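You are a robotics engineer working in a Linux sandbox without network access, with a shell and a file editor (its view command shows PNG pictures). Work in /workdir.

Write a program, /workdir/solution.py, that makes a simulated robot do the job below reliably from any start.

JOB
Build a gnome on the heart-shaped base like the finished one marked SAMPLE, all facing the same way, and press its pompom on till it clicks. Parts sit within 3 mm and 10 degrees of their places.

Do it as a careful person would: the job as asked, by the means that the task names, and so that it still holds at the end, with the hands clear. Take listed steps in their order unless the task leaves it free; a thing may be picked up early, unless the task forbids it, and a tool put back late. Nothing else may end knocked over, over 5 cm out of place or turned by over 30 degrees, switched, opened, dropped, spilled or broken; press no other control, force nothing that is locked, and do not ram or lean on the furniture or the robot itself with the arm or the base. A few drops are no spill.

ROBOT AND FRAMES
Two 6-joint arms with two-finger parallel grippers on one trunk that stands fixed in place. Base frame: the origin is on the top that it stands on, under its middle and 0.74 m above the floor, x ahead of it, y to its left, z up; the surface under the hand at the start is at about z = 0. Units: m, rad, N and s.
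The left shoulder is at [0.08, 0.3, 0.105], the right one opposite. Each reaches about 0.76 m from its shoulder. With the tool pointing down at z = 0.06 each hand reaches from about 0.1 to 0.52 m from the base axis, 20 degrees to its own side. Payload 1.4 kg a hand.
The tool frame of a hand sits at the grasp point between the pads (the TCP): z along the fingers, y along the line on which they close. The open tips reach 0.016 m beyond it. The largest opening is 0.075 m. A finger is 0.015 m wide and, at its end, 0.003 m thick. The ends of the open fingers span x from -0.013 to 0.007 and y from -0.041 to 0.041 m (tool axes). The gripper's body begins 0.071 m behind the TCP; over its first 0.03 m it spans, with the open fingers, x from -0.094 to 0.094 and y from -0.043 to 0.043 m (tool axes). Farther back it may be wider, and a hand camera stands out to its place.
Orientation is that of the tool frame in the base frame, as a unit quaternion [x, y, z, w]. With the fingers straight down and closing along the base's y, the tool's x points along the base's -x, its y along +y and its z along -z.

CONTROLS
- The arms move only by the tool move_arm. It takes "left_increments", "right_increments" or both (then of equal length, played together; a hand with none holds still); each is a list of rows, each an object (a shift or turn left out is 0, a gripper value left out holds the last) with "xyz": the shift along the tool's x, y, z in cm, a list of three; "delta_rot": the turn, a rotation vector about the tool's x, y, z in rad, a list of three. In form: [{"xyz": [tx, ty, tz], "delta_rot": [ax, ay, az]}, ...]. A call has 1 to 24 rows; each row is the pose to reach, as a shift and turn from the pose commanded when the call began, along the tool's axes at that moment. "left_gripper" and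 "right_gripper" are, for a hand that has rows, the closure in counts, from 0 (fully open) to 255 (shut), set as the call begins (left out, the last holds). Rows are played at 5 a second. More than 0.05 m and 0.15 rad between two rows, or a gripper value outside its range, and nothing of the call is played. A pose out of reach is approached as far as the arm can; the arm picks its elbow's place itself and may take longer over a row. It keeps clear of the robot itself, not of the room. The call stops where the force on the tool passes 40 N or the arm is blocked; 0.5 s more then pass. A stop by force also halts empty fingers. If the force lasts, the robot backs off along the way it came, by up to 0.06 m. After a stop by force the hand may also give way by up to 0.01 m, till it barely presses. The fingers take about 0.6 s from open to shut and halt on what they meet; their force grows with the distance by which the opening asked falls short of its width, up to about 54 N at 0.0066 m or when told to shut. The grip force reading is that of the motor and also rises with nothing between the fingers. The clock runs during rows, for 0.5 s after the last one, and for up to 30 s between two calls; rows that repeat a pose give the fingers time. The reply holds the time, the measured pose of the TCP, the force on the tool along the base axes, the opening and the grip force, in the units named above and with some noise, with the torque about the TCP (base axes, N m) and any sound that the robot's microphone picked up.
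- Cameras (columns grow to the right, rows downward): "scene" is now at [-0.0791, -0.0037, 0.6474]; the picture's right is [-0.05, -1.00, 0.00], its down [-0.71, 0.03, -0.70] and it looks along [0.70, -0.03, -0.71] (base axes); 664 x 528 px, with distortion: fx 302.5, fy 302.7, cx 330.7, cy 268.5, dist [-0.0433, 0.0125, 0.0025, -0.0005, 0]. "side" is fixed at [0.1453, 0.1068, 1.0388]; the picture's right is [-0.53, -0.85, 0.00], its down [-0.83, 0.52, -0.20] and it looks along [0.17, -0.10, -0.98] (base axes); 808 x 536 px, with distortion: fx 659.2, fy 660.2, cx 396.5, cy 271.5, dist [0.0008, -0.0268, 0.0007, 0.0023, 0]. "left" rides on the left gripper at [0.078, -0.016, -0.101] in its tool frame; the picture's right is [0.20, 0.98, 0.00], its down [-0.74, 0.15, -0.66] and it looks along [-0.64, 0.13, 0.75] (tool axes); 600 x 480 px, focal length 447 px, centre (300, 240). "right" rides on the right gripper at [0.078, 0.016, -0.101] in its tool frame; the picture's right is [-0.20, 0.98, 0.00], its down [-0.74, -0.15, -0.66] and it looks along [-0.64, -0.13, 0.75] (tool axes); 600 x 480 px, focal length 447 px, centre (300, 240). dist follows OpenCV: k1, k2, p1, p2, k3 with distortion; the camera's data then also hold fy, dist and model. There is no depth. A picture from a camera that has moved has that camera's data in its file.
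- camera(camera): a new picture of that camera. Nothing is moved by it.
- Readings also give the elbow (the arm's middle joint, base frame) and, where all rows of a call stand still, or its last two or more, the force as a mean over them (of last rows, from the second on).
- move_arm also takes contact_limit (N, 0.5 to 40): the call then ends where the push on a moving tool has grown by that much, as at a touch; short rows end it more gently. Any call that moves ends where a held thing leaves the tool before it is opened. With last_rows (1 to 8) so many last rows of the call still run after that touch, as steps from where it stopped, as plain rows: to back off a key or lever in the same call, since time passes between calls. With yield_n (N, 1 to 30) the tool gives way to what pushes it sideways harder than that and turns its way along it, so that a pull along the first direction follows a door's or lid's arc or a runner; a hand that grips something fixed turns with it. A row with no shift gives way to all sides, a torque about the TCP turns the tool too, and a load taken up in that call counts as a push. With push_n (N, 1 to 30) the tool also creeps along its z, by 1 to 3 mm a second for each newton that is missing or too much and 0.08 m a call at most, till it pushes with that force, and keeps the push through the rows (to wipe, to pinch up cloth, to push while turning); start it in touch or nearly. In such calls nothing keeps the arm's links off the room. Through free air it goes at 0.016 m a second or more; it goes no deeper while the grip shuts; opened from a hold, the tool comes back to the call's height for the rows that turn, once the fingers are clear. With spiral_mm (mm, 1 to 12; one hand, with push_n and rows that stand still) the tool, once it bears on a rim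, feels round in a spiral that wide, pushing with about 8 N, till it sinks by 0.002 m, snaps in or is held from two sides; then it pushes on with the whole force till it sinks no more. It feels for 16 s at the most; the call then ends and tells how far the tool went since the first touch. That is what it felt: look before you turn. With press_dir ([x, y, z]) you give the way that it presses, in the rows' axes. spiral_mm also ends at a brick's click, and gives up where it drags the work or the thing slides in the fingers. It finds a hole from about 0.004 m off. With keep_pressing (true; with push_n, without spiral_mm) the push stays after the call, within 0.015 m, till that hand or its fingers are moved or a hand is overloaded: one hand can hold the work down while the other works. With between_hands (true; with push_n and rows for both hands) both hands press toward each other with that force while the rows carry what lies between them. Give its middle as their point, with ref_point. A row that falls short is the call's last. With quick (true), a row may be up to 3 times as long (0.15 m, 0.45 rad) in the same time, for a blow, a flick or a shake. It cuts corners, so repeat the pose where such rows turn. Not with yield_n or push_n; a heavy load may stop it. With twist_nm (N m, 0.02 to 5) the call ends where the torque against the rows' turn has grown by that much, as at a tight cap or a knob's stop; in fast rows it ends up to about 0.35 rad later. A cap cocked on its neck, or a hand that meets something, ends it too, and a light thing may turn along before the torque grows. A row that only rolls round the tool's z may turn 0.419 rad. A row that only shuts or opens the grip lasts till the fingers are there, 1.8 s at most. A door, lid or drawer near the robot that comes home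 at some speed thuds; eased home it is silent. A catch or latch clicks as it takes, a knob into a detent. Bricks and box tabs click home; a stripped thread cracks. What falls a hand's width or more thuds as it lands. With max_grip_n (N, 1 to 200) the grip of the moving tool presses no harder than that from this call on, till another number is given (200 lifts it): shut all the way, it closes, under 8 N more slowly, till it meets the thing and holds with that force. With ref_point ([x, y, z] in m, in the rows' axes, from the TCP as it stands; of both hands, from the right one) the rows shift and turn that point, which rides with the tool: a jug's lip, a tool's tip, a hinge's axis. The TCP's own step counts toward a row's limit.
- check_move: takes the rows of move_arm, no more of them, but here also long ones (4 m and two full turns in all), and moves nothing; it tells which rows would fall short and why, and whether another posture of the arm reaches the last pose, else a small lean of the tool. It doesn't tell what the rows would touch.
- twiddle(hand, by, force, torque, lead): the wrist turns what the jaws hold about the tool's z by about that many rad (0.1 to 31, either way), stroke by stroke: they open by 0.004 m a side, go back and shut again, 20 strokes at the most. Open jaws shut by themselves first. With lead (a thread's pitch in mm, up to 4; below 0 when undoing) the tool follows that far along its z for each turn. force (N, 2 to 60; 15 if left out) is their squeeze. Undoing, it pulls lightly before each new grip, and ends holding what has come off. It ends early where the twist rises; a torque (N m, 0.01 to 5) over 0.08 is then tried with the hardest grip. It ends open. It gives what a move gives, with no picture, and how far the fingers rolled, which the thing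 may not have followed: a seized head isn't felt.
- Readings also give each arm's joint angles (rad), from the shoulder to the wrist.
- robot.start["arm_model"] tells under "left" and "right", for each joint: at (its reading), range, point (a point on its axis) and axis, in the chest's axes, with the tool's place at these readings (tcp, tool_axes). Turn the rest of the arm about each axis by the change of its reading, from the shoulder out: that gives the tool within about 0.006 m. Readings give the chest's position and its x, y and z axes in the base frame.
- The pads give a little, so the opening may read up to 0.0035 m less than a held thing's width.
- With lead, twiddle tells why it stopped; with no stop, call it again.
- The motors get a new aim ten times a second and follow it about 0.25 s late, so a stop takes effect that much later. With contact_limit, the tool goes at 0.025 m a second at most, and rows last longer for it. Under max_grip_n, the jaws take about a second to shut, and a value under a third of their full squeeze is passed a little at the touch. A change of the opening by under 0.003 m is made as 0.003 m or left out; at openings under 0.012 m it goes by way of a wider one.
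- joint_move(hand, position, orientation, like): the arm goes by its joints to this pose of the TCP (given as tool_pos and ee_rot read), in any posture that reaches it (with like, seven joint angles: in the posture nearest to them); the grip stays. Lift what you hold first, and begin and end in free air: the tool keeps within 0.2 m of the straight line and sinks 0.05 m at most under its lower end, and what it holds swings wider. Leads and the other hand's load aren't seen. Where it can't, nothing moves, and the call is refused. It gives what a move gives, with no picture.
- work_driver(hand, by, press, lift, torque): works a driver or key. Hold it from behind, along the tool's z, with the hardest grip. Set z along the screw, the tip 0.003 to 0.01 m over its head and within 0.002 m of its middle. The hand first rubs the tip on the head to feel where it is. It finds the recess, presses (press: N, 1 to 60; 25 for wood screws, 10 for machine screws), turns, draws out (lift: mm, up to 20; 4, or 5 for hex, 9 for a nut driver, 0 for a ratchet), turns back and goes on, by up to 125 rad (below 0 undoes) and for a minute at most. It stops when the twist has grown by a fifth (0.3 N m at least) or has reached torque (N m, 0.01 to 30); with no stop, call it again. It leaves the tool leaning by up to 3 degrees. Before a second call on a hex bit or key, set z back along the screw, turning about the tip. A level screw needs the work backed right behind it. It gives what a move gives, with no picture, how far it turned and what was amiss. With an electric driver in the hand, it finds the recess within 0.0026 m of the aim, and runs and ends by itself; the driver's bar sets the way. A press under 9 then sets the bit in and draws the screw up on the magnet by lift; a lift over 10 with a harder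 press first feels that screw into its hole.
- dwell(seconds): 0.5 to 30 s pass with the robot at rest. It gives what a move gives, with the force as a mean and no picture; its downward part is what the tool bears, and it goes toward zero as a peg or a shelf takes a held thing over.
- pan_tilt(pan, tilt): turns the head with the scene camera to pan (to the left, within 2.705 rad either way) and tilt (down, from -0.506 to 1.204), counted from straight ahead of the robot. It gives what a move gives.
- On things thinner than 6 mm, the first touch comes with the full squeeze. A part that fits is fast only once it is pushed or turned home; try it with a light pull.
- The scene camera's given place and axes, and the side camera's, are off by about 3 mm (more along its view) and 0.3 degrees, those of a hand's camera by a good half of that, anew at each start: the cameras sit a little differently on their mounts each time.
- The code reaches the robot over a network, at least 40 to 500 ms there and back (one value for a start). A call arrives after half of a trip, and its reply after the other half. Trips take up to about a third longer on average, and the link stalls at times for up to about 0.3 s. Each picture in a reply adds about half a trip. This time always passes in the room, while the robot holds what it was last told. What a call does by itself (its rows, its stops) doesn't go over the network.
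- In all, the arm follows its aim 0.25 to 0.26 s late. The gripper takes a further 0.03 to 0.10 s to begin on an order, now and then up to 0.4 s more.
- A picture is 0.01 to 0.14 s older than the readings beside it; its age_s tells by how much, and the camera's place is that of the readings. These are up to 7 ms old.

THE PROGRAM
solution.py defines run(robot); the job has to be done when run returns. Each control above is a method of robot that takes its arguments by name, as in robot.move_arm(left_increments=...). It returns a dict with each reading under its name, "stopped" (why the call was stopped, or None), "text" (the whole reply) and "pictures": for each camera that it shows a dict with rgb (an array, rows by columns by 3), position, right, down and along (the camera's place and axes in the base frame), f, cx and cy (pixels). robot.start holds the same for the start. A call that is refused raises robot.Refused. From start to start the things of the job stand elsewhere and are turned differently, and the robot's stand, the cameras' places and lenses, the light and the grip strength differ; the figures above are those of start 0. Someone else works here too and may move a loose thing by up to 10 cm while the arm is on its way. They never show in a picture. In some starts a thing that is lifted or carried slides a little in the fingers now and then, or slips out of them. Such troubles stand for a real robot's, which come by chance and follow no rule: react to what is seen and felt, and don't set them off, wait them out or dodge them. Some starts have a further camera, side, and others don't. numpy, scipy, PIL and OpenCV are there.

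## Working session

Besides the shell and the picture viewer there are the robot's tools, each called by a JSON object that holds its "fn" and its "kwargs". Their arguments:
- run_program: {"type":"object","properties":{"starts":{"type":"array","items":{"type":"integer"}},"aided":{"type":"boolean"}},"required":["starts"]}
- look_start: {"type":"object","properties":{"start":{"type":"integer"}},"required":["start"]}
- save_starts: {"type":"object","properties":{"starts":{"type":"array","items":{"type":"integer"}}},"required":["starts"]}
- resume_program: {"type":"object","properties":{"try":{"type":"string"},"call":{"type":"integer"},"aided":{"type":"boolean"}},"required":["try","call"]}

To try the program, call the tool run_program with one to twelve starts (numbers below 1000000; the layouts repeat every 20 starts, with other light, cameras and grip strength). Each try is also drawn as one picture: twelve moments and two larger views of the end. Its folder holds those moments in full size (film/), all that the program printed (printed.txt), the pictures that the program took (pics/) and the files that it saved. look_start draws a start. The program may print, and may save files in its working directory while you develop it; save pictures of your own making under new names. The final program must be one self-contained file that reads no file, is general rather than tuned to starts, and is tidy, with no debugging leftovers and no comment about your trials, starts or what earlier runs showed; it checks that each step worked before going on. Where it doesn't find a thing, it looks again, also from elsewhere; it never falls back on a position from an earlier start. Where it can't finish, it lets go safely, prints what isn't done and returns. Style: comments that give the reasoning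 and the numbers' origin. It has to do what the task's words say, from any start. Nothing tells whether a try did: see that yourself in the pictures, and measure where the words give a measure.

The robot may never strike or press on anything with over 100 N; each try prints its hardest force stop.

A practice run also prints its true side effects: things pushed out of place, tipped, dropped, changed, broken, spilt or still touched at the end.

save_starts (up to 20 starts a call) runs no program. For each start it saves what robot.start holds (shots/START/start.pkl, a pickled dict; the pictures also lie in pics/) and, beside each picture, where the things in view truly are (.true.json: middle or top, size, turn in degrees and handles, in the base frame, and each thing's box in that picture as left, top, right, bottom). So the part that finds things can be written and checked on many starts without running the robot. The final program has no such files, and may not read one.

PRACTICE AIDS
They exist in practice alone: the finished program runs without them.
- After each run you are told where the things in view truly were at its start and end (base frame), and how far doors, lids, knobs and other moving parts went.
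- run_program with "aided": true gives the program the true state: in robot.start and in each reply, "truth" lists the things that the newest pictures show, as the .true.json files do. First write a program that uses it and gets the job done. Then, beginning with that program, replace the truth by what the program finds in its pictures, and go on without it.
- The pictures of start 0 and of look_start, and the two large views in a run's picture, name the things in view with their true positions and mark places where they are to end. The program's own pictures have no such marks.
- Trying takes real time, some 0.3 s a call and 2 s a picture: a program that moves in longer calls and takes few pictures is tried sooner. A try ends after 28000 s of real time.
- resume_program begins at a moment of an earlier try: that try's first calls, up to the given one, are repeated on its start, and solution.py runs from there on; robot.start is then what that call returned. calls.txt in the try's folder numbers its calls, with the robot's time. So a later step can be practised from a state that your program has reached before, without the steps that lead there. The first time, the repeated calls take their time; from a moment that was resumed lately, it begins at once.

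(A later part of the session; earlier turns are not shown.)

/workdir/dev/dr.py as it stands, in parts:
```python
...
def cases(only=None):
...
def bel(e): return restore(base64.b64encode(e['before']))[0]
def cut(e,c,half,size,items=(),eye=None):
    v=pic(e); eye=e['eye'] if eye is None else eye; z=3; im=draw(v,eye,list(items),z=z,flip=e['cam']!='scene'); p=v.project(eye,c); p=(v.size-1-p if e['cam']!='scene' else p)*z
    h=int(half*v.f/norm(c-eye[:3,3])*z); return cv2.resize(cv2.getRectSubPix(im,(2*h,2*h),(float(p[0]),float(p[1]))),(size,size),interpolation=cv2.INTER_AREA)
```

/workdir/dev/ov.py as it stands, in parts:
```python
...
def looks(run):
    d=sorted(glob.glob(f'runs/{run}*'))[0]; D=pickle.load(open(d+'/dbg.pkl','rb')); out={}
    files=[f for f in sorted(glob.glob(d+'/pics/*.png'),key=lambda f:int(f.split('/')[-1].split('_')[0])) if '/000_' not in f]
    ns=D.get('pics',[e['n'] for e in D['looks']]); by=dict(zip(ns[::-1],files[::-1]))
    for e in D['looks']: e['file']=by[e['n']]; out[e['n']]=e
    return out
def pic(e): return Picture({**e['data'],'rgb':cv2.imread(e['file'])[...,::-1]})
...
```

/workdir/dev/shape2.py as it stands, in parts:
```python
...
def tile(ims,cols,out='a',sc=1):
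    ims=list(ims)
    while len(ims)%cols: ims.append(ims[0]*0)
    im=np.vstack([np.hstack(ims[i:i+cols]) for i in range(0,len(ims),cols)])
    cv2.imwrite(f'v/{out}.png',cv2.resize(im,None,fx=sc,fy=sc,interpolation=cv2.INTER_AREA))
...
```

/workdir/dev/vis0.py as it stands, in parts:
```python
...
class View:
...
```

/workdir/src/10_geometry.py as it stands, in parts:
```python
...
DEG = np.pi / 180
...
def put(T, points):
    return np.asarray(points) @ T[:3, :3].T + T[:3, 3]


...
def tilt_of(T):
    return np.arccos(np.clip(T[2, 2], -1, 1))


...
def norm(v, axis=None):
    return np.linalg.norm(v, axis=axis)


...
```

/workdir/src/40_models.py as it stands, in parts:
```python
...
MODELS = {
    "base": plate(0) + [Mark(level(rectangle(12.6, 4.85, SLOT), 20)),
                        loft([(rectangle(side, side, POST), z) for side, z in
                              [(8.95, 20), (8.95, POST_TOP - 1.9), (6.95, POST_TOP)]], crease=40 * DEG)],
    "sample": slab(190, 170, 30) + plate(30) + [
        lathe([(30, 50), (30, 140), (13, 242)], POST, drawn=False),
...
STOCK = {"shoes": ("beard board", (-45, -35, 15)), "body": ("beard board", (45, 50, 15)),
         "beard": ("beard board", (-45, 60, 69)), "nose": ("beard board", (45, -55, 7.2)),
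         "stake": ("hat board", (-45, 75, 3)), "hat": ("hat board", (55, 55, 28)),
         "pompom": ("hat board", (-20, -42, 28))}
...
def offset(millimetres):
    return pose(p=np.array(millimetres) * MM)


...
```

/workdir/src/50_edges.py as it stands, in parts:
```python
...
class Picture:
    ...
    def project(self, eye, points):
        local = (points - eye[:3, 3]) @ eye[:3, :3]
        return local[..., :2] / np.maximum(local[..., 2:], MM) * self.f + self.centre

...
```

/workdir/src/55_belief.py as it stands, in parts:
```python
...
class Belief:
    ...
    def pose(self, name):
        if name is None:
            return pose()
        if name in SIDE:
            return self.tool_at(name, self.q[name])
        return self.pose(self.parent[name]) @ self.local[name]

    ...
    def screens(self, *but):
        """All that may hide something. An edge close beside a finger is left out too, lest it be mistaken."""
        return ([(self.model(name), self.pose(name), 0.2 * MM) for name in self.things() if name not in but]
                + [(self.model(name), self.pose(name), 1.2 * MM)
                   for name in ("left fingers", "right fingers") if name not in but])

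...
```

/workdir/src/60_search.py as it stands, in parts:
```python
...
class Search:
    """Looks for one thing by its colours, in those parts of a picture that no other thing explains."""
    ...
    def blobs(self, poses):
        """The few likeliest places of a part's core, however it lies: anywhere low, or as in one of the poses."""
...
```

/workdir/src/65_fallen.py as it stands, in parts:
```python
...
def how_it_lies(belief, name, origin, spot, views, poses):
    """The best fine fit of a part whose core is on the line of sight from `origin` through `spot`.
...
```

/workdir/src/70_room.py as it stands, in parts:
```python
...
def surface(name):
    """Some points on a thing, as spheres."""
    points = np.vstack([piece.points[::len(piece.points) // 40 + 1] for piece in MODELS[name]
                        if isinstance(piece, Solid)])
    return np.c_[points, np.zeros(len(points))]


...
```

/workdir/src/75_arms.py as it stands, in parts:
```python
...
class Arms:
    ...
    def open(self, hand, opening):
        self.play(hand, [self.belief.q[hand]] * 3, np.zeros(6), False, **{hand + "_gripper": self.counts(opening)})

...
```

```bash
cd /workdir && for f in hook.py mk.py dr.py s_drop.py s_on.py t35.py t31.py t25.py p.py lg.sh refit.py off.py; do echo "#### $f"; cat dev/$f; done
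```

```text
#### hook.py
# ---- development harness
import pickle, traceback, time, base64, zlib
np.set_printoptions(precision=1,suppress=True,linewidth=200,floatmode='fixed')
NAMES={'base':'gnome base','shoes':'gnome shoe block','body':'gnome body','beard':'gnome beard','nose':'gnome nose','hat':'gnome hat','stake':'heart stake','pompom':'pink pompom','sample':'sample gnome','beard board':'beard board','hat board':'hat board'}
class Spy:
    def __init__(s,robot): s.r=robot; s.start=robot.start; s.Refused=robot.Refused; s.n=CALL0; s.last=None; s.pic=None; s.t=0
    def __getattr__(s,k):
        def f(**a):
            s.n+=1; r=getattr(s.r,k)(**a); s.last=r; s.t=r.get('clock',s.t)
            if k=='move_arm': MOVES.append((s.n,a,{x:y for x,y in r.items() if x not in('pictures','truth','text')}))
            if k=='camera': PICS.append(s.n); s.pic=(s.n,{x:y for x,y in r['pictures'][a['camera']].items() if x!='rgb'},r.get('truth'))
            if r.get('stopped') or r.get('heard'): say('!!',r.get('stopped') or '',r.get('heard') or '')
            return r
        return f
MOVES=[]; LOOKS=[]; PICS=[]; LINES=[]; SEEN=[]; CALL0=0; STATE=None; CKPT={}; DEPTH=[0]
def say(*a): LINES.append('%3d %4.0f '%(SPY.n,SPY.t)+' '.join(str(x) for x in a))
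_absorb=Belief.absorb; _see=Belief.see
def absorb(s,H,m,n): s._m=m; _absorb(s,H,m,n)
def see(s,pic,cam,name,moved_by=None):
    s._m=None; s._w=0; r=_see(s,pic,cam,name,moved_by); m=s._m; w=s._w; del s._m,s._w
    s.__dict__.setdefault('_seen',[]).append(f"{name.replace(' fingers','F').replace(' board','B')}:"+(f'{m.quality:.2f}/{m.count}/{m.surprise:.0f}'+(f'!{w:.1f}' if w else '') if r else 'X')); NSEE[0]+=1
    return r
NSEE=[0]; BEFORE=[None]
def seen(B):
    o=B.__dict__.pop('_seen',[]); o+=['(retried)']*(NSEE[0]>len(o)); NSEE[0]=0; return o
_loosen=Belief.loosen
def loosen(s,n,sg):
    if n in s.local and hasattr(s,'_w'): s._w=sg[0]*1000
    _loosen(s,n,sg)
Belief.loosen=loosen; Belief.absorb=absorb; Belief.see=see
def snap(b): return dict(belief=copy(b.belief).__dict__,goal=b.arms.goal,command=b.arms.command,lag={h:l.__dict__ for h,l in b.arms.lag.items()},rest={k:(('PLAN',tuple(v)) if isinstance(v,Plan) else v) for k,v in b.__dict__.items() if k not in('robot','belief','arms','lens','picture')})
def held_miss(b):
    B=b.belief; o=''
    for n in SEAT:
        if n in B.local and B.parent[n] in SIDE and SEAT[n][0] in B.local:
            S=seat_of(B,n); e=twist_to(B.pose(n),S)
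            if norm(e[:2])<.02: o+=f' [{n} xy {(S[:3,:3].T@e[:3])[:2]*1000} z {e[2]*1000:.1f} (entry{(e[2]-HANDLING[n].entry)*1000:+.1f}) rot {S[:3,:3].T@e[3:]/DEG}]'
    return o
def wrapm(cls,name,before=None,after=None):
    f=getattr(cls,name)
    def g(s,*a,**k):
        if before: before(s,*a,**k)
        r=f(s,*a,**k)
        if after: after(s,r,*a,**k)
        return r
    setattr(cls,name,g)
def logged(b,cam):
    B=b.belief; LOOKS.append(dict(n=SPY.pic[0],data=SPY.pic[1],truth=SPY.pic[2],cam=cam,eye=B.pose(cam+' camera'),poses={n:B.pose(n) for n in B.things()+['left fingers','right fingers']},opening=dict(B.opening),q=dict(B.q)))
def b_look(b,hand,*w): BEFORE[0]=pickle.dumps(('look',w,[],snap(b)))
def a_look(b,r,hand,*w):
    logged(b,hand); S=seen(b.belief); say('look',hand[0],'MISSING' if set(w)-r else '',*S,held_miss(b))
    if set(w)-r or SPY.n<14 or any(x in ' '.join(S) for x in(':X','!2','!4','!3','retried')): LOOKS[-1]['before']=zlib.compress(BEFORE[0])
def a_survey(b,r,*a): logged(b,'scene'); say('survey','wall %.3f'%b.belief.wall,*seen(b.belief),' '.join('%s:%d,%d,%d/%d'%(n.replace(' board','B'),*np.round(b.belief.pose(n)[:3,3]*1000),round(yaw_of(b.belief.pose(n))/DEG)) for n in b.belief.things()))
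def a_send(A,r,hand,postures,way=None,free=True,**o):
    MOVES[-1][2].update(goal=postures[-1],way=way,lag=A.lag[hand].values.copy()); B=A.belief; e=twist_to(forward(hand,B.q[hand]),forward(hand,postures[-1]))
    say('  move',hand[0],len(postures) if way is None else ''.join('-.+'[int(w)+1] for w in way),'at',np.round(B.pose(hand)[:3,3]*1000).astype(int),'err',e[:3]*1000,'F',A.reply[hand+'_wrist_force'],'w %.1f'%(B.opening[hand]*1000),held_miss(BUILDER))
def b_take(b,name,plan):
    R=plan.grip[:3,:3]; say('== take',name,plan.hand,'cost %.1f az %.0f pitch %.0f turn %.0f'%(plan.cost,wrap(np.arctan2(R[1,2],R[0,2])-np.pi/2)/DEG,np.arccos(-R[2,2])/DEG,plan.turn/DEG))
def ckpt(tag):
    def f(b,name=None,*a): CKPT[SPY.n]=zlib.compress(pickle.dumps((tag,name,[tuple(x) for x in a],snap(b)))); say('== CKPT',tag,name)
    return f
wrapm(Builder,'look',b_look,a_look); wrapm(Builder,'survey',after=a_survey); wrapm(Arms,'play',after=a_send); wrapm(Builder,'take',before=b_take)
wrapm(Builder,'insert',before=ckpt('insert')); wrapm(Builder,'arrange',before=ckpt('arrange'))
_ti=Trouble.__init__
def ti(s,*a): _ti(s,*a); say('TROUBLE',*a)
Trouble.__init__=ti
def restore(blob):
    tag,name,a,S=pickle.loads(zlib.decompress(base64.b64decode(blob))); b=Builder.__new__(Builder); b.robot=SPY
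    b.belief=Belief.__new__(Belief); b.belief.views={}; b.belief.wall=.6; b.belief.barred=[]; b.belief.fallen=set(); b.belief.spins={}; b.belief.__dict__.update(S['belief']); b.arms=Arms.__new__(Arms); b.arms.__dict__.update(robot=SPY,belief=b.belief,reply=SPY.start,goal=S['goal'],command=S['command'],lag={h:Lag(h) for h in SIDE}); [b.arms.lag[h].__dict__.update(S['lag'][h] if 'hand' in S['lag'][h] else dict(way=S['lag'][h]['way'])) for h in SIDE]
    b.__dict__.update({k:(Plan(*v[1]) if isinstance(v,tuple) and v and isinstance(v[0],str) and v[0]=='PLAN' else v) for k,v in S['rest'].items()}); v=Picture(dict(rgb=np.zeros((480,600,3),np.uint8),f=447,cx=300,cy=240,right=[1,0,0],down=[0,1,0],along=[0,0,1],position=[0,0,0])); b.lens=dict(left=v,right=v)
    return b,tag,name,[Plan(*x) for x in a]
def script(b,tag,name,a): b.build()
def run(robot):
    global SPY,BUILDER
    SPY=Spy(robot); np.seterr(all='ignore')
    try:
        if STATE: BUILDER,*rest=restore(STATE)
        else: BUILDER,rest=Builder(SPY),(None,None,None)
        script(BUILDER,*rest)
    except Exception: say('Traceback',' | '.join(l.strip() for l in traceback.format_exc().split('\n') if '^' not in l and '~' not in l and 'in g' not in l and 'r=f(' not in l)[-500:])
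    finally:
        open('log.txt','w').write('\n'.join(LINES)+'\n'); pickle.dump(dict(moves=MOVES,start={x:y for x,y in robot.start.items() if x not in('pictures','truth','text')},pics=PICS,looks=LOOKS,ckpt=CKPT),open('dbg.pkl','wb'))
        print('\n'.join(l for l in LINES if 'TROUBLE' in l or 'Traceback' in l or '!!' in l)[-700:])
#### mk.py
# mk.py [run call] [extra.py]: build solution.py with the harness
import sys,glob,pickle,base64
a=sys.argv[1:]; s=''.join(open(f).read() for f in sorted(glob.glob('src/[0-8]*.py')))+open('dev/hook.py').read()
if a and a[0][0].isdigit():
    D=pickle.load(open(glob.glob(f'runs/{a[0]}*/dbg.pkl')[0],'rb')); s+=f'STATE={base64.b64encode(D["ckpt"][int(a[1])])!r}; CALL0={a[1]}\n'; a=a[2:]
for f in a: s+=open(f).read()
open('solution.py','w').write(s); compile(s,'s','exec')
#### dr.py
exec(open('dev/rp.py').read())
import re
def cases(only=None):
    out=[]
    for d in sorted(glob.glob('runs/03[45]_*')):
        run=d[5:]; L=looks(run); txt=open(d+'/log.txt').read()
        for m in re.finditer(r'^ *(\d+) +\d+ DROP (\w+) \[.*?\] \((.*)\)$',txt,re.M):
            n=int(m[1]); c,yaw,tilt=eval(m[3])
            if only and m[2] not in only: continue
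            es=[L[k] for k in sorted(L) if n<=k<=n+9 and 'before' in L[k]][:3]
            out.append(dict(run=run,name=m[2],c=np.array(c),yaw=yaw,tilt=tilt,es=es))
    return out
def bel(e): return restore(base64.b64encode(e['before']))[0]
def cut(e,c,half,size,items=(),eye=None):
    v=pic(e); eye=e['eye'] if eye is None else eye; z=3; im=draw(v,eye,list(items),z=z,flip=e['cam']!='scene'); p=v.project(eye,c); p=(v.size-1-p if e['cam']!='scene' else p)*z
    h=int(half*v.f/norm(c-eye[:3,3])*z); return cv2.resize(cv2.getRectSubPix(im,(2*h,2*h),(float(p[0]),float(p[1]))),(size,size),interpolation=cv2.INTER_AREA)
#### s_drop.py
def truth_of(name):
    r=SPY.r.camera(camera='scene') if False else None
    for t in (lambda x:x.get('things',[]) if isinstance(x,dict) else x or [])(SPY.pic[2]):
        if t.get('name')==NAMES[name]: return t
def script(b,tag,name,a):
    B,A_=b.belief,b.arms; rng=np.random.default_rng(int(abs(SPY.start['left_wrist_force'][0]*100+SPY.start['right_tool_pos'][0]*1e4)))
    Builder.finish=lambda s:None; b.work()
    for name in ('shoes','body','beard','nose','stake','hat','pompom'):
      try:
        best=[]
        for hand in SIDE:
            room=Room(B.supposing(postures={OTHER[hand]:parked(OTHER[hand])}),hand,opening_for(name))
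            for cost,g in HANDLING[name].grips:
                ps=column(B,hand,B.pose(name)@g,(0,HEADROOM,LIFT))
                if ps and room.clearance(ps).min()>.0012: best.append(Plan(cost+strain(ps,.01)+abs(ps[0][5])/3,hand,g,opening_for(name),0))
        plan=min(best,key=lambda p:p.cost); hand=plan.hand; b.take(name,plan); A_.rise(hand,LIFT)
        post=put(B.pose('base'),np.array([*POST,0])*MM); z={'shoes':.15,'body':.15,'beard':.15,'nose':.12,'stake':.05,'hat':.15,'pompom':.22}[name]
        goal=None
        for az in (0,.3,-.3,.6,-.6,1,-1):
            T=standing(post[0]-.05*(name=='stake'),post[1]-.07*(name=='stake'),z,yaw_of(B.pose(name))+az-SIDE[hand]*.5)@inv(B.local[name]); goal=B.joints_for(hand,T,.05)
            way=goal is not None and Room(B,hand).route(goal)
            if way: break
        rows=[]
        for q in way or []: rows+=A_.eased(hand,rows[-1] if rows else B.q[hand],q)
        k=int(rng.uniform(.15,.8)*len(rows))
        if k: A_.play(hand,rows[:k])
        at=B.pose(name)[:3,3]; del B.local[name]
        A_.play(hand,rows[k:k+4] or [B.q[hand]],**{hand+'_gripper':0}); b.withdraw(hand)
        for h in SIDE: b.go(h,parked(h))
        b.picture('scene'); logged(b,'scene'); LOOKS[-1]['before']=zlib.compress(pickle.dumps(('look',(name,),[],snap(b)))); t=truth_of(name)
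        say('DROP',name,np.round(at*1000),t and (t['centre'],t['yaw'],t['tilt']))
        if not t: continue
        p=np.array(t['centre'])
        B.place(name,None,standing(p[0],p[1],max(0,p[2]-.02)),sigmas(1,1)); keep=B.local[name]
        hand='left' if p[1]>0 else 'right'; eye=None
        for k in range(2):
            B.local[name]=keep; b.watch(hand,[name],p,eye); del B.local[name]; b.look(hand); eye=B.pose(hand+' camera')[:3,3]
            LOOKS[-1]['before']=zlib.compress(pickle.dumps(('look',(name,),[],snap(b))))
        B.local[name]=keep; b.go(hand,parked(hand)); del B.local[name]
      except (Trouble,ValueError) as e:
        for h in SIDE: b.withdraw(h)
#### s_on.py
def script(b,tag,name,a):
    b.build((lambda: b.insert(name,a[0])) if tag=='insert' else (lambda: None))
#### t35.py
exec(open('dev/dr.py').read())
for k in cases():
    e=k['es'][0]; b=bel(e); B=b.belief; n=k['name']; first=next(iter(looks(k['run']).values()))
    ref=Search(B,pic(first),'scene camera',n).colours
    F=Search(B,pic(e),'scene camera',n,ref).blobs([]); v=pic(e); eye=B.pose('scene camera')
    print(k['run'][9:],n,k['tilt'],' '.join('%.2f/%.0fpx'%(s,norm(v.project(eye,p)-v.project(eye,k['c']))) for s,p in F),end=' | ')
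#### t31.py
NOMAIN3=1
exec(open('dev/t25.py').read())
import sys
for n in SEAT: t=time.time(); print(n,len(pinches(n)),'%.1fs'%(time.time()-t),end='; ')
print(len(offerings('left')))
LIE={'shoes':[180,0],'body':[98,180],'beard':[39,180],'nose':[107],'stake':[90,-90],'hat':[103],'pompom':[100,160]}
rng=np.random.default_rng(int(sys.argv[1])); OUT=[]
CNT=[0,0]; _h=hands_gap; _m=meeting
def hands_gap(*a): CNT[0]+=1; return _h(*a)
def meeting(*a): CNT[1]+=1; return _m(*a)
for s in map(int,sys.argv[2:]):
    B,st=world(s); T=B.pose('base'); B.local['base']=standing(*T[:3,3],yaw_of(B.pose('sample'))); B.wall=.55
    for n in SEAT:
        for tilt in LIE[n]:
            while 1:
                p=rng.uniform((.2,-.2),(.52,.2)); R=rot_z(rng.uniform(0,7))@rot_x(tilt*DEG); P=put(pose(R),surface(n)[:,:3]); T=pose(R,(*(p-P.mean(0)[:2]),-P[:,2].min()))
                S=spheres_at(T,surface(n))
                if all(solids_gap(MODELS[o],spheres_at(inv(B.pose(o)),S))>.012 for o in B.things() if o!=n): break
            C=B.supposing({n:T}); C.fallen={n}; C.opening=dict(B.opening); t=time.time(); o=''; CNT[:]=0,0
            for k in range(5):
                if plan_for(C,n): o+=' SET'; break
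                pl=plan_regrip(C,n)
                if pl is None: o+=' NONE'; break
                o+=' %s%.0f'%(pl.hand[0],pl.grip.width*1000)
                if pl.meeting is not None:
                    g=OTHER[pl.hand]; one=grip_held(C,n); D=C.supposing(postures={g:pl.meeting}); gp=_h(g,one,pl.grip); o+='(%.1f)'%(gp*1000)
                    OUT.append((n,g,pl.meeting,one.width,D.joints_for(pl.hand,D.pose(n)@pl.grip.pose),pl.opening,gp))
                C=C.supposing({n:inv(pl.grip.pose)},parent=pl.hand); C.opening={pl.hand:pl.grip.width-.0012,OTHER[pl.hand]:.075}
            print(s,n,tilt,np.round(p*1000),o,'%.0fs'%(time.time()-t),CNT,flush=True)
        B.place(n,SEAT[n][0],offset(SEAT[n][1]),sigmas(1,1))
pickle.dump(OUT,open(f'dev/ho{sys.argv[1]}.pkl','wb'))
#### t25.py
NOMAIN2=1
exec(open('dev/t18.py').read())
def world(s):
    st=pickle.load(open(f'shots/{s}/start.pkl','rb')); tr={}
    for f in glob.glob(f'shots/{s}/pics/*.true.json'): tr.update({o['name']:o for o in json.load(open(f))['things']})
    if s<10:
        for e in load(f'007_start{s+20}'): tr={**truth(e),**tr}
    B=Belief(st)
    for h in SIDE: B.q[h]=parked(h)
    for n in ('base','sample','beard board','hat board'):
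        if n=='beard board' and NAMES[n] not in tr: return None
        o=tr[NAMES[n]]; T=tpose(n,o); T[2,3]=0; B.place(n,None,T,sigmas(1,1))
    for n,(b,p) in STOCK.items(): B.place(n,b,offset(p),sigmas(1,1))
    if NAMES['nose'] in tr:
        c=tr[NAMES['nose']]['centre']
        if c[2]<.016: B.place('nose',None,standing(c[0],c[1],0),sigmas(1,1))
    return B,st
def describe(B,n,p):
    if p is None: return f'{n}: NONE'
    R=p.grip[:3,:3]; return '%s:%s c%.1f a%.0f p%.0f'%(n,p.hand[0],p.cost,wrap(np.arctan2(R[1,2],R[0,2])-np.pi/2)/DEG,np.arccos(-R[2,2])/DEG)
if 'NOMAIN3' not in globals():
  for s in range(20):
    W=world(s)
    if W is None: print(s,'?'); continue
    B,st=W; t=time.time(); out=[]; T=B.pose('base'); final=standing(*T[:3,3],yaw_of(B.pose('sample')))
    d=T[:3,3]-arm_foot('left'); friendly=standing(*T[:3,3],np.arctan2(d[1],d[0])-np.pi/2+.3)
    for n in SEAT:
        B.local['base']=friendly if n in ('shoes','body','beard','nose') else final
        p=plan_for(B,n); out.append(describe(B,n,p))
        if n in ('shoes','beard'): out[-1]+='/%.1f'%(getattr(plan_for(B.supposing({'base':final}),n),'cost',9))
        B.place(n,SEAT[n][0],offset(SEAT[n][1]),sigmas(1,1))
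    print(s,'%.0fs'%(time.time()-t),*out)
#### p.py
import re
def sub(f,a,b,n=1):
    s=open(f).read(); assert s.count(a)>=1,(f,a); assert n==0 or s.count(a)==n,(f,a,s.count(a)); open(f,'w').write(s.replace(a,b))
def between(f,a,b,new):
    s=open(f).read(); i=s.index(a); j=s.index(b,i) if b else len(s); open(f,'w').write(s[:i]+new+s[j:])
#### lg.sh
#!/bin/bash
# lg.sh run from to [grep -v pattern]: compact log
awk -v a=$2 -v b=$3 '$1>=a && $1<=b' runs/$1*/log.txt | grep -v "${4:-@@}" | sed 's/ w [0-9.]* //; s/F \[[^]]*\]//; s/err \[[^]]*\]//; s/rightF:[^ ]* //;s/leftF:[^ ]* //; s/ z [0-9.-]* / /; s/ at \[[^]]*\]//; s/[a-z]*B:[^ ]* //g; s/sample:[^ ]* //; s/:0\./:./g; s/  */ /g; s/\[ /[/g' | cut -c1-150
#### refit.py
NOOV=1
exec(open('dev/ov.py').read())
def gather(runs,name,far=.27,least=60,also=(),every=1):
    data=[]
    for r in runs:
        for n,e in looks(r).items():
            if e['cam']=='scene' or name not in e['poses']: continue
            T=e['poses'][name]; C=e['eye']
            if norm(T[:3,3]-C[:3,3])>far: continue
            v=pic(e); M=mods(e); sc=[(m,t,(1.5 if 'fingers' in k else .3)*MM) for k,(m,t) in M.items() if k!=name and k not in also]
            if len(outline(v,C,MODELS[name],T,sc)[0])<least: continue
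            data.append(dict(v=v,C=C,C0=C,prior=(.002,.01),pick=lambda I,T=T,M=M:[(I,T)]+[M[a] for a in also],occ=lambda C,sc=sc:sc,tag=f'{r}:{n}'))
    return data[::every]
def show(data,model,z=8,cols=3,half=110):
    ims=[]
    for D in data:
        its=D['pick'](model); im=draw(D['v'],D['C'],its,D['occ'](D['C']),z=3); c=(D['v'].size-1-D['v'].project(D['C'],put(its[0][1],A([0,0,z*MM]))))*3
        im=cv2.resize(cv2.getRectSubPix(im,(int(7.5*half),6*half),(float(c[0]),float(c[1]))),(450,360),interpolation=cv2.INTER_AREA); cv2.putText(im,D['tag'],(3,14),0,.5,(0,255,255),1); ims.append(im)
    tile(ims,cols)
#### off.py
# offline access to checkpoints
exec(open('dev/shape2.py').read())
exec(open('dev/hook.py').read())
np.set_printoptions(precision=2,suppress=True,linewidth=170)
class _S: start=None; n=0; t=0
SPY=_S()
def state(run,call):
    global BUILDER
    D=pickle.load(open(glob.glob(f'runs/{run}*/dbg.pkl')[0],'rb')); r=restore(base64.b64encode(D['ckpt'][call])); BUILDER=r[0]; return r
```

```bash
cd /workdir && cat dev/rp.py dev/ov.py; sed -n 1,200p dev/shape2.py; cat > dev/t36.py <<'E'
exec(open('dev/dr.py').read())
import sys
def views_of(k):
    V=[]
    for e in k['es'][1:]:
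        B=bel(e).belief; V.append(View(pic(e),e['eye'],B.screens(k['name'])))
    return V
if 'NOM' not in globals():
  ims=[]
  for k in cases(sys.argv[1:]):
    e=k['es'][0]; B=bel(e).belief; n=k['name']; first=next(iter(looks(k['run']).values()))
    ref=Search(B,pic(first),'scene camera',n).colours; v=pic(e); eye=B.pose('scene camera')
    stock=[B.pose(STOCK[n][0])@offset(STOCK[n][1])]
    F=Search(B,pic(e),'scene camera',n,ref).blobs(stock)
    F=[p for s,p in F if norm(v.project(eye,p)-v.project(eye,k['c']))<25]
    if not F or len(k['es'])<3: print(k['run'],n,'no blob/views'); continue
    t=time.time(); V=views_of(k); q,Ts=how_it_lies(B,n,eye[:3,3],F[0],V,stock)
    P=put(Ts[-1],surface(n)[:,:3]); P0=surface(n)[:,:3]; c=put(Ts[-1],(P0.min(0)+P0.max(0))/2)
    print(k['run'][9:],n,'q %.2f'%q,'tilt %.0f (%s)'%(tilt_of(Ts[-1])/DEG,k['tilt']),'dc',(c-k['c'])*1000,'low %.1f'%(P[:,2].min()*1000),'%.0fs'%(time.time()-t),flush=True)
    for e,T in zip(k['es'][1:],Ts): ims.append(cut(e,k['c'],{'nose':.025,'pompom':.03}.get(n,.065),250,[(MODELS[n],T)]))
  tile(ims,6)
E
python3 dev/t36.py shoes body
```

```text
NOOV=1
exec(open('dev/ov.py').read()); exec(open('dev/hook.py').read())
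np.set_printoptions(precision=1,suppress=True,linewidth=170)
class _S: start=None; n=0; t=0; pic=None
SPY=_S()
def replay(run,call,upto,each=None):
    global BUILDER
    D=pickle.load(open(glob.glob(f'runs/{run}*/dbg.pkl')[0],'rb')); b,tag,name,a=restore(base64.b64encode(D['ckpt'][call])); BUILDER=b
    L=looks(run); M={n:(x,r) for n,x,r in D['moves']}; B=b.belief
    for n in range(call+1,upto+1):
        SPY.n=n
        if n in M:
            x,r=M[n]; h='left' if 'left_increments' in x else 'right'; B.moved(h,A([read_joints(r,h)])); B.moved(OTHER[h],[read_joints(r,OTHER[h])]); B.opening[h]=r[h+'_gripper_width']
        elif n in L and L[n]['cam']!='scene':
            e=L[n]; SPY.pic=(n,e['data'],None); b.picture=lambda c:pic(e)
            if each: each(b,e)
            b.look(e['cam'],name,SEAT[name][0])
    return b
def shot(B,v,hand,sc=.75):
    its=[(B.model(n),B.pose(n)) for n in B.things()+['left fingers','right fingers']]
    return cv2.resize(draw(v,B.pose(hand+' camera'),its,flip=hand!='scene'),(int(600*sc),int(480*sc)),interpolation=cv2.INTER_AREA)
def relook(run,n):
    global BUILDER
    e=looks(run)[n]; b,tag,w,_=restore(base64.b64encode(e['before'])); BUILDER=b; v=pic(e); SPY.n=n; SPY.pic=(n,e['data'],None); b.picture=lambda c:v
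    b.look(e['cam'],*w); return b,v,e
# ov.py run cols scale n[:x:y:half] ... : overlays of the belief on the pictures
exec(open('dev/shape2.py').read())
import sys
def looks(run):
    d=sorted(glob.glob(f'runs/{run}*'))[0]; D=pickle.load(open(d+'/dbg.pkl','rb')); out={}
    files=[f for f in sorted(glob.glob(d+'/pics/*.png'),key=lambda f:int(f.split('/')[-1].split('_')[0])) if '/000_' not in f]
    ns=D.get('pics',[e['n'] for e in D['looks']]); by=dict(zip(ns[::-1],files[::-1]))
    for e in D['looks']: e['file']=by[e['n']]; out[e['n']]=e
    return out
def pic(e): return Picture({**e['data'],'rgb':cv2.imread(e['file'])[...,::-1]})
def mods(e): return {n:(MODELS[n] if n in MODELS else hand_model(round(e['opening'][n.split()[0]],4)),T) for n,T in e['poses'].items()}
if __name__=='__main__' and 'NOOV' not in globals():
    L=looks(sys.argv[1]); ims=[]; sc=float(sys.argv[3])
    for a in sys.argv[4:]:
        raw=a.endswith('r'); a=a.rstrip('r').split(':'); e=L[int(a[0])]; v=pic(e); z=2 if len(a)==1 else 4
        im=draw(v,e['eye'],[] if raw else list(mods(e).values()),z=z,flip=e['cam']!='scene')
        if len(a)>1:
            c=v.project(e['eye'],put(e['poses'][a[1]],A([0,0,float(a[2])*MM]))); c=(v.size-1-c if e['cam']!='scene' else c)*z; h=int(a[3])*z
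            im=cv2.getRectSubPix(im,(int(2.5*h),2*h),(float(c[0]),float(c[1])))
        im=cv2.resize(im,(int(600*sc),int(480*sc)),interpolation=cv2.INTER_AREA); cv2.putText(im,a[0]+e['cam'][0],(3,14),0,.5,(0,255,255),1); ims.append(im)
    tile(ims,int(sys.argv[2]))
import glob,pickle,json,time,re
for f in sorted(glob.glob('src/[1-8]*.py')): exec(open(f).read())
np.set_printoptions(precision=3,suppress=True,linewidth=170)
A=np.array
def load(run): return pickle.load(open(glob.glob(f'runs/{run}*/log.pkl')[0],'rb'))
def truth(r):
    t=r['truth']; t=t['things'] if isinstance(t,dict) else t
    return {o['name']:o for o in t}
def true_pose(o): return standing(o['centre'][0],o['centre'][1],o['foot_top_z'][0],o['yaw']*DEG)
def tooltf(read,h): return pose(Rotation.from_quat(read[h+'_ee_rot']).as_matrix(),read[h+'_tool_pos'])
def tile(ims,cols,out='a',sc=1):
    ims=list(ims)
    while len(ims)%cols: ims.append(ims[0]*0)
    im=np.vstack([np.hstack(ims[i:i+cols]) for i in range(0,len(ims),cols)])
    cv2.imwrite(f'v/{out}.png',cv2.resize(im,None,fx=sc,fy=sc,interpolation=cv2.INTER_AREA))
def draw(v,C,items,others=(),z=2,flip=True):
    im=cv2.resize(v.rgb[...,::-1],None,fx=z,fy=z,interpolation=cv2.INTER_CUBIC)
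    for i,(m,T) in enumerate(items):
        W,uv,n,I=outline(v,C,m,T,list(others)+[(a,b,1e-4) for j,(a,b) in enumerate(items) if j!=i])
        if not len(W): continue
        d,w=v.probe(uv,n,1.2)
        for p,ww in zip((uv+.5)*z-.5,w): cv2.circle(im,tuple(np.round(p*8).astype(int)),8,(0,200,0) if ww>.3 else (255,0,255),-1,cv2.LINE_AA,3)
    return im[::-1,::-1].copy() if flip else im
def snap_cam(D,its,reach):
    v,C=D['v'],D['C']; o=[outline(v,C,m,T,D.get('occ',lambda C:[])(C)) for m,T in its]; uv=np.vstack([a[1] for a in o]); n=np.vstack([a[2] for a in o])
    S=v.slide(uv,n,reach); y,x=np.unravel_index(S.argmax(),S.shape); v._nearness=None
    a,b=[C[:3,:3]@unit(np.r_[(uv.mean(0)+s-v.centre)/v.f,1]) for s in (0,A([x,y])-reach)]
    D['C']=nudged(C,np.r_[0,0,0,np.cross(b,a)]); return A([x,y])-reach,S.max()
def fit_shape(build,par,free,data,sigs=(3,2,1.5,1,1,1),pw=.3):
    p0=dict(par)
    for sg in sigs:
        n=len(free); H=np.eye(n)*pw; g=pw*A([p0[k]-par[k] for k in free],float); back=[]; tot=[]
        I0=build(par); Ip=[build({**par,k:par[k]+.02}) for k in free]
        for D in data:
            v,C=D['v'],D['C']; Js=[];ds=[];ws=[]
            its=D['pick'](I0); itp=[D['pick'](P) for P in Ip]
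            for i,(m,T) in enumerate(its):
                ot=D.get('occ',lambda C:[])(C)+[(a,b,1e-4) for j,(a,b) in enumerate(its) if j!=i]
                W,uv,nn,I=outline(v,C,m,T,ot)
                if not len(W): continue
                d,w=v.probe(uv,nn,sg); G=v.slope(C,W,nn); Jc=-np.c_[G,np.cross(W-C[:3,3],G)]
                def dist(m2,T2):
                    out=np.zeros(len(W)); eye=put(inv(T2),C[:3,3])
                    for k in set(I):
                        if m2[k].points.shape==m[k].points.shape and np.array_equal(m2[k].points,m[k].points) and np.array_equal(T,T2): continue
                        a,b=m2[k].edges(eye); sel=I==k
                        if not len(a): continue
                        a=v.project(C,put(T2,a)); b=v.project(C,put(T2,b)); ab=b-a; p=uv[sel][:,None]
                        t=np.clip(((p-a)*ab).sum(2)/((ab*ab).sum(1)+1e-12),0,1); q=a+t[...,None]*ab-p
                        j=(q*q).sum(2).argmin(1); out[sel]=(q[np.arange(len(j)),j]*nn[sel]).sum(1)
                    return out
                Jp=np.stack([np.clip(dist(*P[i])/.02,-12,12) for P in itp],1) if n else np.zeros((len(W),0))
                Js.append(np.c_[Jp,Jc]); ds.append(d); ws.append(w)
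            J=np.vstack(Js);d=np.concatenate(ds);w=np.concatenate(ws); tot.append((w.mean(),np.sqrt((w*d*d).sum()/w.sum()))); D['q']=w.mean()
            w=w/max(1,sg*.7)**2; prior=D['prior']
            M=J.T@(J*w[:,None]); r=J.T@(w*d); P=np.diag([1/prior[0]**2]*3+[1/prior[1]**2]*3)
            Ci=np.linalg.inv(M[n:,n:]+P); rc=r[n:]-P@twist_to(C,D['C0'])
            H+=M[:n,:n]-M[:n,n:]@Ci@M[n:,:n]; g+=r[:n]-M[:n,n:]@Ci@rc; back.append((Ci,rc,M[n:,:n]))
        dp=np.linalg.solve(H,g) if n else np.zeros(0)
        for k,x in zip(free,dp): par[k]+=x
        for D,(Ci,rc,B) in zip(data,back): D['C']=nudged(D['C'],Ci@(rc-B@dp))
    print(np.mean(tot,0),{k:round(float(par[k]),2) for k in free})
    if n: print('weak',{k:s for k,s in zip(free,np.round(np.sqrt(np.diag(np.linalg.inv(H))),2).tolist()) if s>.25})
    return par
def read_pose(r,h): return tooltf(r,h)
2 shoes q 0.70 tilt 180 (180) dc [ 5.5 -1.0 -0.9] low -0.9 20s
2 body q 0.70 tilt 98 (98) dc [ 4.4  0.2 -0.8] low -0.7 7s
10 shoes q 0.71 tilt 0 (0) dc [ 5.3 -5.0 -0.1] low -0.3 22s
10 body q 0.63 tilt 180 (180) dc [ 3.8 -4.4 -0.4] low -0.1 7s
12 shoes q 0.72 tilt 180 (180) dc [ 2.0 -0.5 -0.1] low 14.8 34s
12 body q 0.60 tilt 0 (0) dc [ 1.4 -1.5 -0.8] low -0.5 8s
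16 shoes q 0.78 tilt 180 (180) dc [ 1.7  1.9 -0.6] low -0.7 21s
16 body q 0.69 tilt 99 (98) dc [-0.1  4.2 -0.1] low -0.1 8s
3 shoes q 0.84 tilt 0 (0) dc [0.7 0.5 0.1] low 15.0 23s
3 body q 0.81 tilt 98 (98) dc [-1.1 -1.4  0.0] low -0.0 8s
5 shoes q 0.84 tilt 0 (0) dc [-0.4 -1.2 -0.3] low 14.6 21s
5 body q 0.69 tilt 0 (0) dc [-3.7  0.2 -0.6] low -0.2 8s
7 shoes q 0.80 tilt 0 (0) dc [ 4.4 -0.4 -0.1] low 14.8 20s
7 body q 0.70 tilt 98 (98) dc [2.2 1.1 0.1] low -0.0 9s
```

View /workdir/v/a.png

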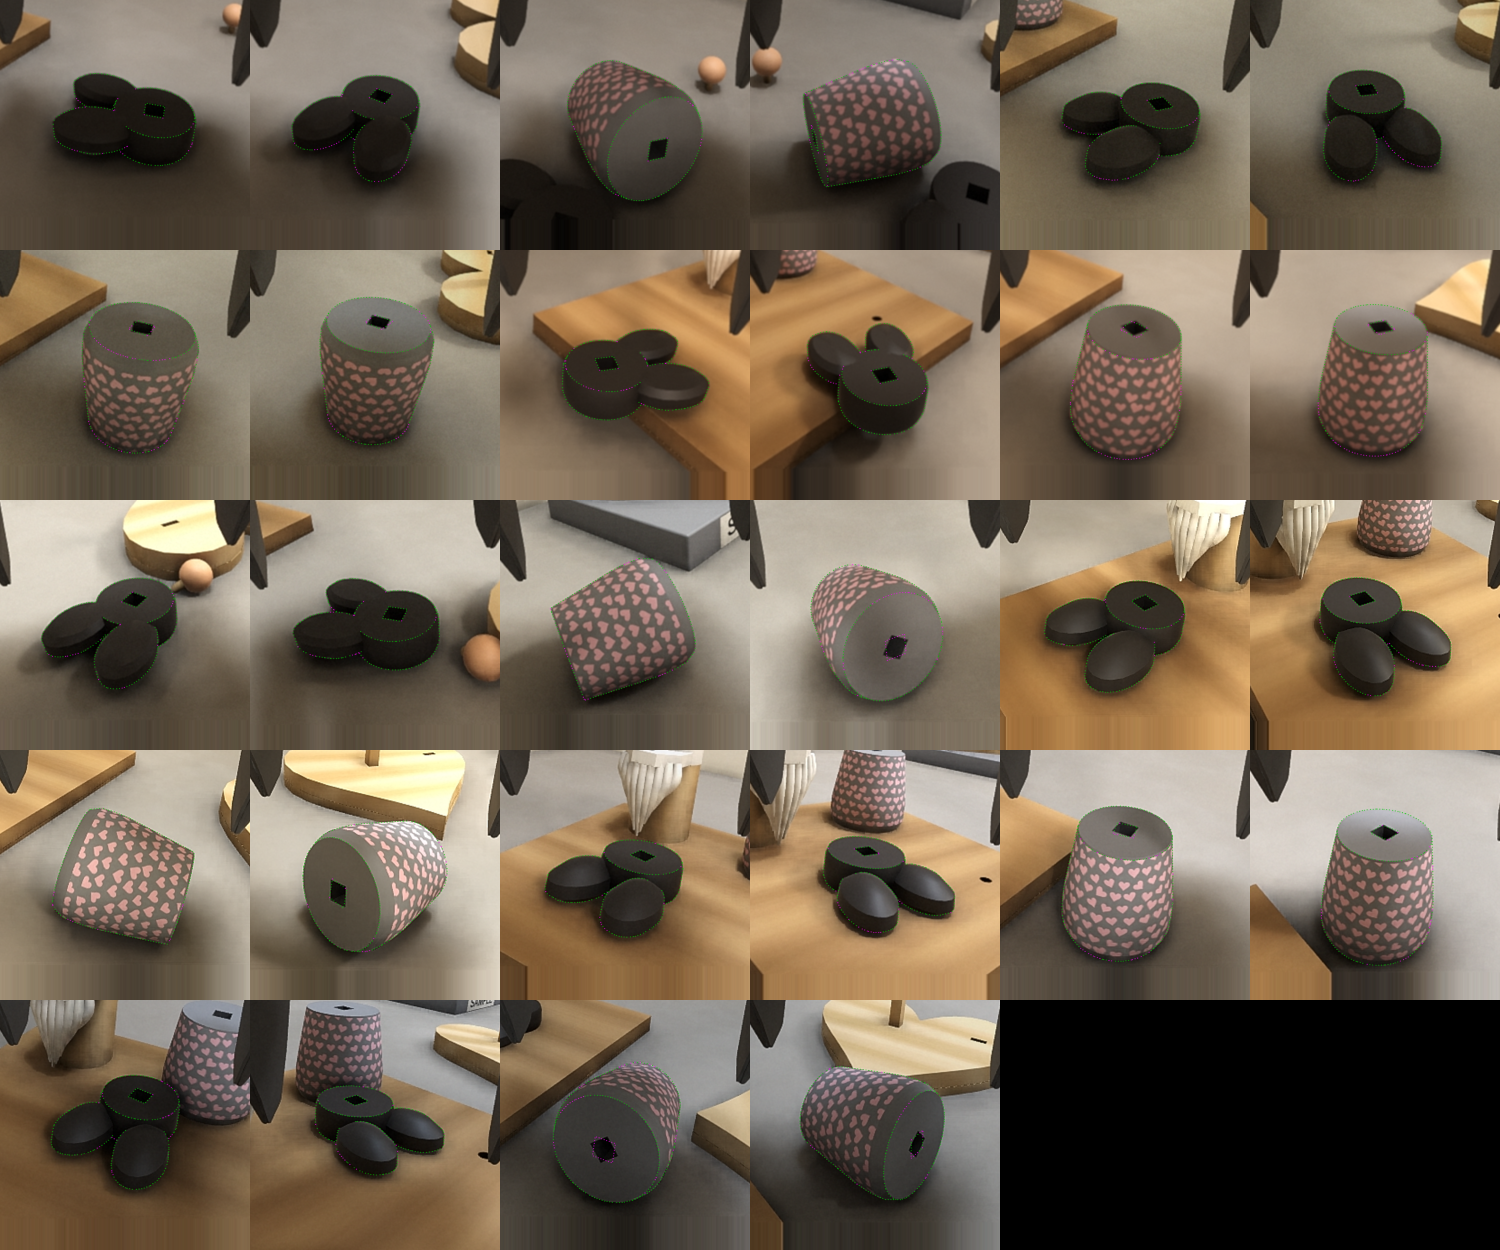

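```bash
cd /workdir && (sed 's/tile(ims,6)/tile(ims,6,"b")/' dev/t36.py > /tmp/t36b.py; python3 /tmp/t36b.py beard stake > /tmp/o1 2>&1 &  sed 's/tile(ims,6)/tile(ims,6,"c",.8)/' dev/t36.py > /tmp/t36c.py; python3 /tmp/t36c.py nose hat pompom > /tmp/o2 2>&1; wait); cat /tmp/o1 /tmp/o2
```

```text
2 beard q 0.54 tilt 118 (62) dc [-16.6  35.9  22.7] low 0.2 16s
2 stake q 0.74 tilt 90 (90) dc [ 2.0  2.8 -0.8] low -0.0 31s
035_start12 beard no blob/views
12 stake q 0.72 tilt 63 (63) dc [-1.0 -0.8  0.3] low -0.4 30s
16 beard q 0.62 tilt 39 (39) dc [-0.1  2.8 -0.3] low -0.2 15s
16 stake q 0.72 tilt 82 (82) dc [2.3 3.3 0.4] low 0.3 37s
3 beard q 0.78 tilt 62 (62) dc [-2.1 -0.1 -0.2] low -2.6 18s
3 stake q 0.63 tilt 82 (82) dc [-2.3 -0.0  0.3] low -0.3 36s
5 beard q 0.79 tilt 179 (180) dc [-3.3  0.7 -0.0] low 15.2 17s
5 stake q 0.69 tilt 57 (57) dc [-2.3  1.2 -0.9] low -1.1 32s
7 beard q 0.75 tilt 166 (166) dc [2.0 0.9 1.2] low 15.6 15s
7 stake q 0.73 tilt 0 (0) dc [2.0 1.0 0.1] low 0.1 22s
2 nose q 0.56 tilt 2 (107) dc [ 4.1  2.0 -4.1] low -6.8 0s
2 hat q 0.66 tilt 102 (103) dc [1.4 2.0 0.8] low 1.2 8s
2 pompom q 0.72 tilt 2 (100) dc [2.0 1.2 0.8] low 20.7 1s
12 hat q 0.67 tilt 0 (0) dc [-1.3 -1.2  0.6] low 20.6 7s
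12 pompom q 0.74 tilt 1 (34) dc [-0.9 -1.7 -0.5] low 0.5 0s
16 hat q 0.67 tilt 103 (103) dc [2.3 1.9 0.6] low 28.4 8s
035_start16 pompom no blob/views
3 nose q 0.74 tilt 3 (0) dc [-2.5 -1.0 -0.1] low 0.1 0s
3 hat q 0.65 tilt 0 (0) dc [-2.5 -0.1  0.2] low 0.2 7s
3 pompom q 0.73 tilt 3 (0) dc [-1.3 -0.1  0.4] low 28.3 0s
5 nose q 0.72 tilt 2 (143) dc [-5.0  0.6 -6.1] low -6.9 0s
5 hat q 0.70 tilt 83 (83) dc [-3.3  2.1 -0.1] low -0.3 8s
5 pompom q 0.83 tilt 2 (0) dc [-2.8  1.3 -0.6] low -0.7 0s
7 nose q 0.52 tilt 1 (107) dc [ 3.8 -1.4 -4.2] low -7.0 0s
7 hat q 0.22 tilt 96 (103) dc [-53.8  29.7   5.5] low 1.2 9s
035_start7 pompom no blob/views
```

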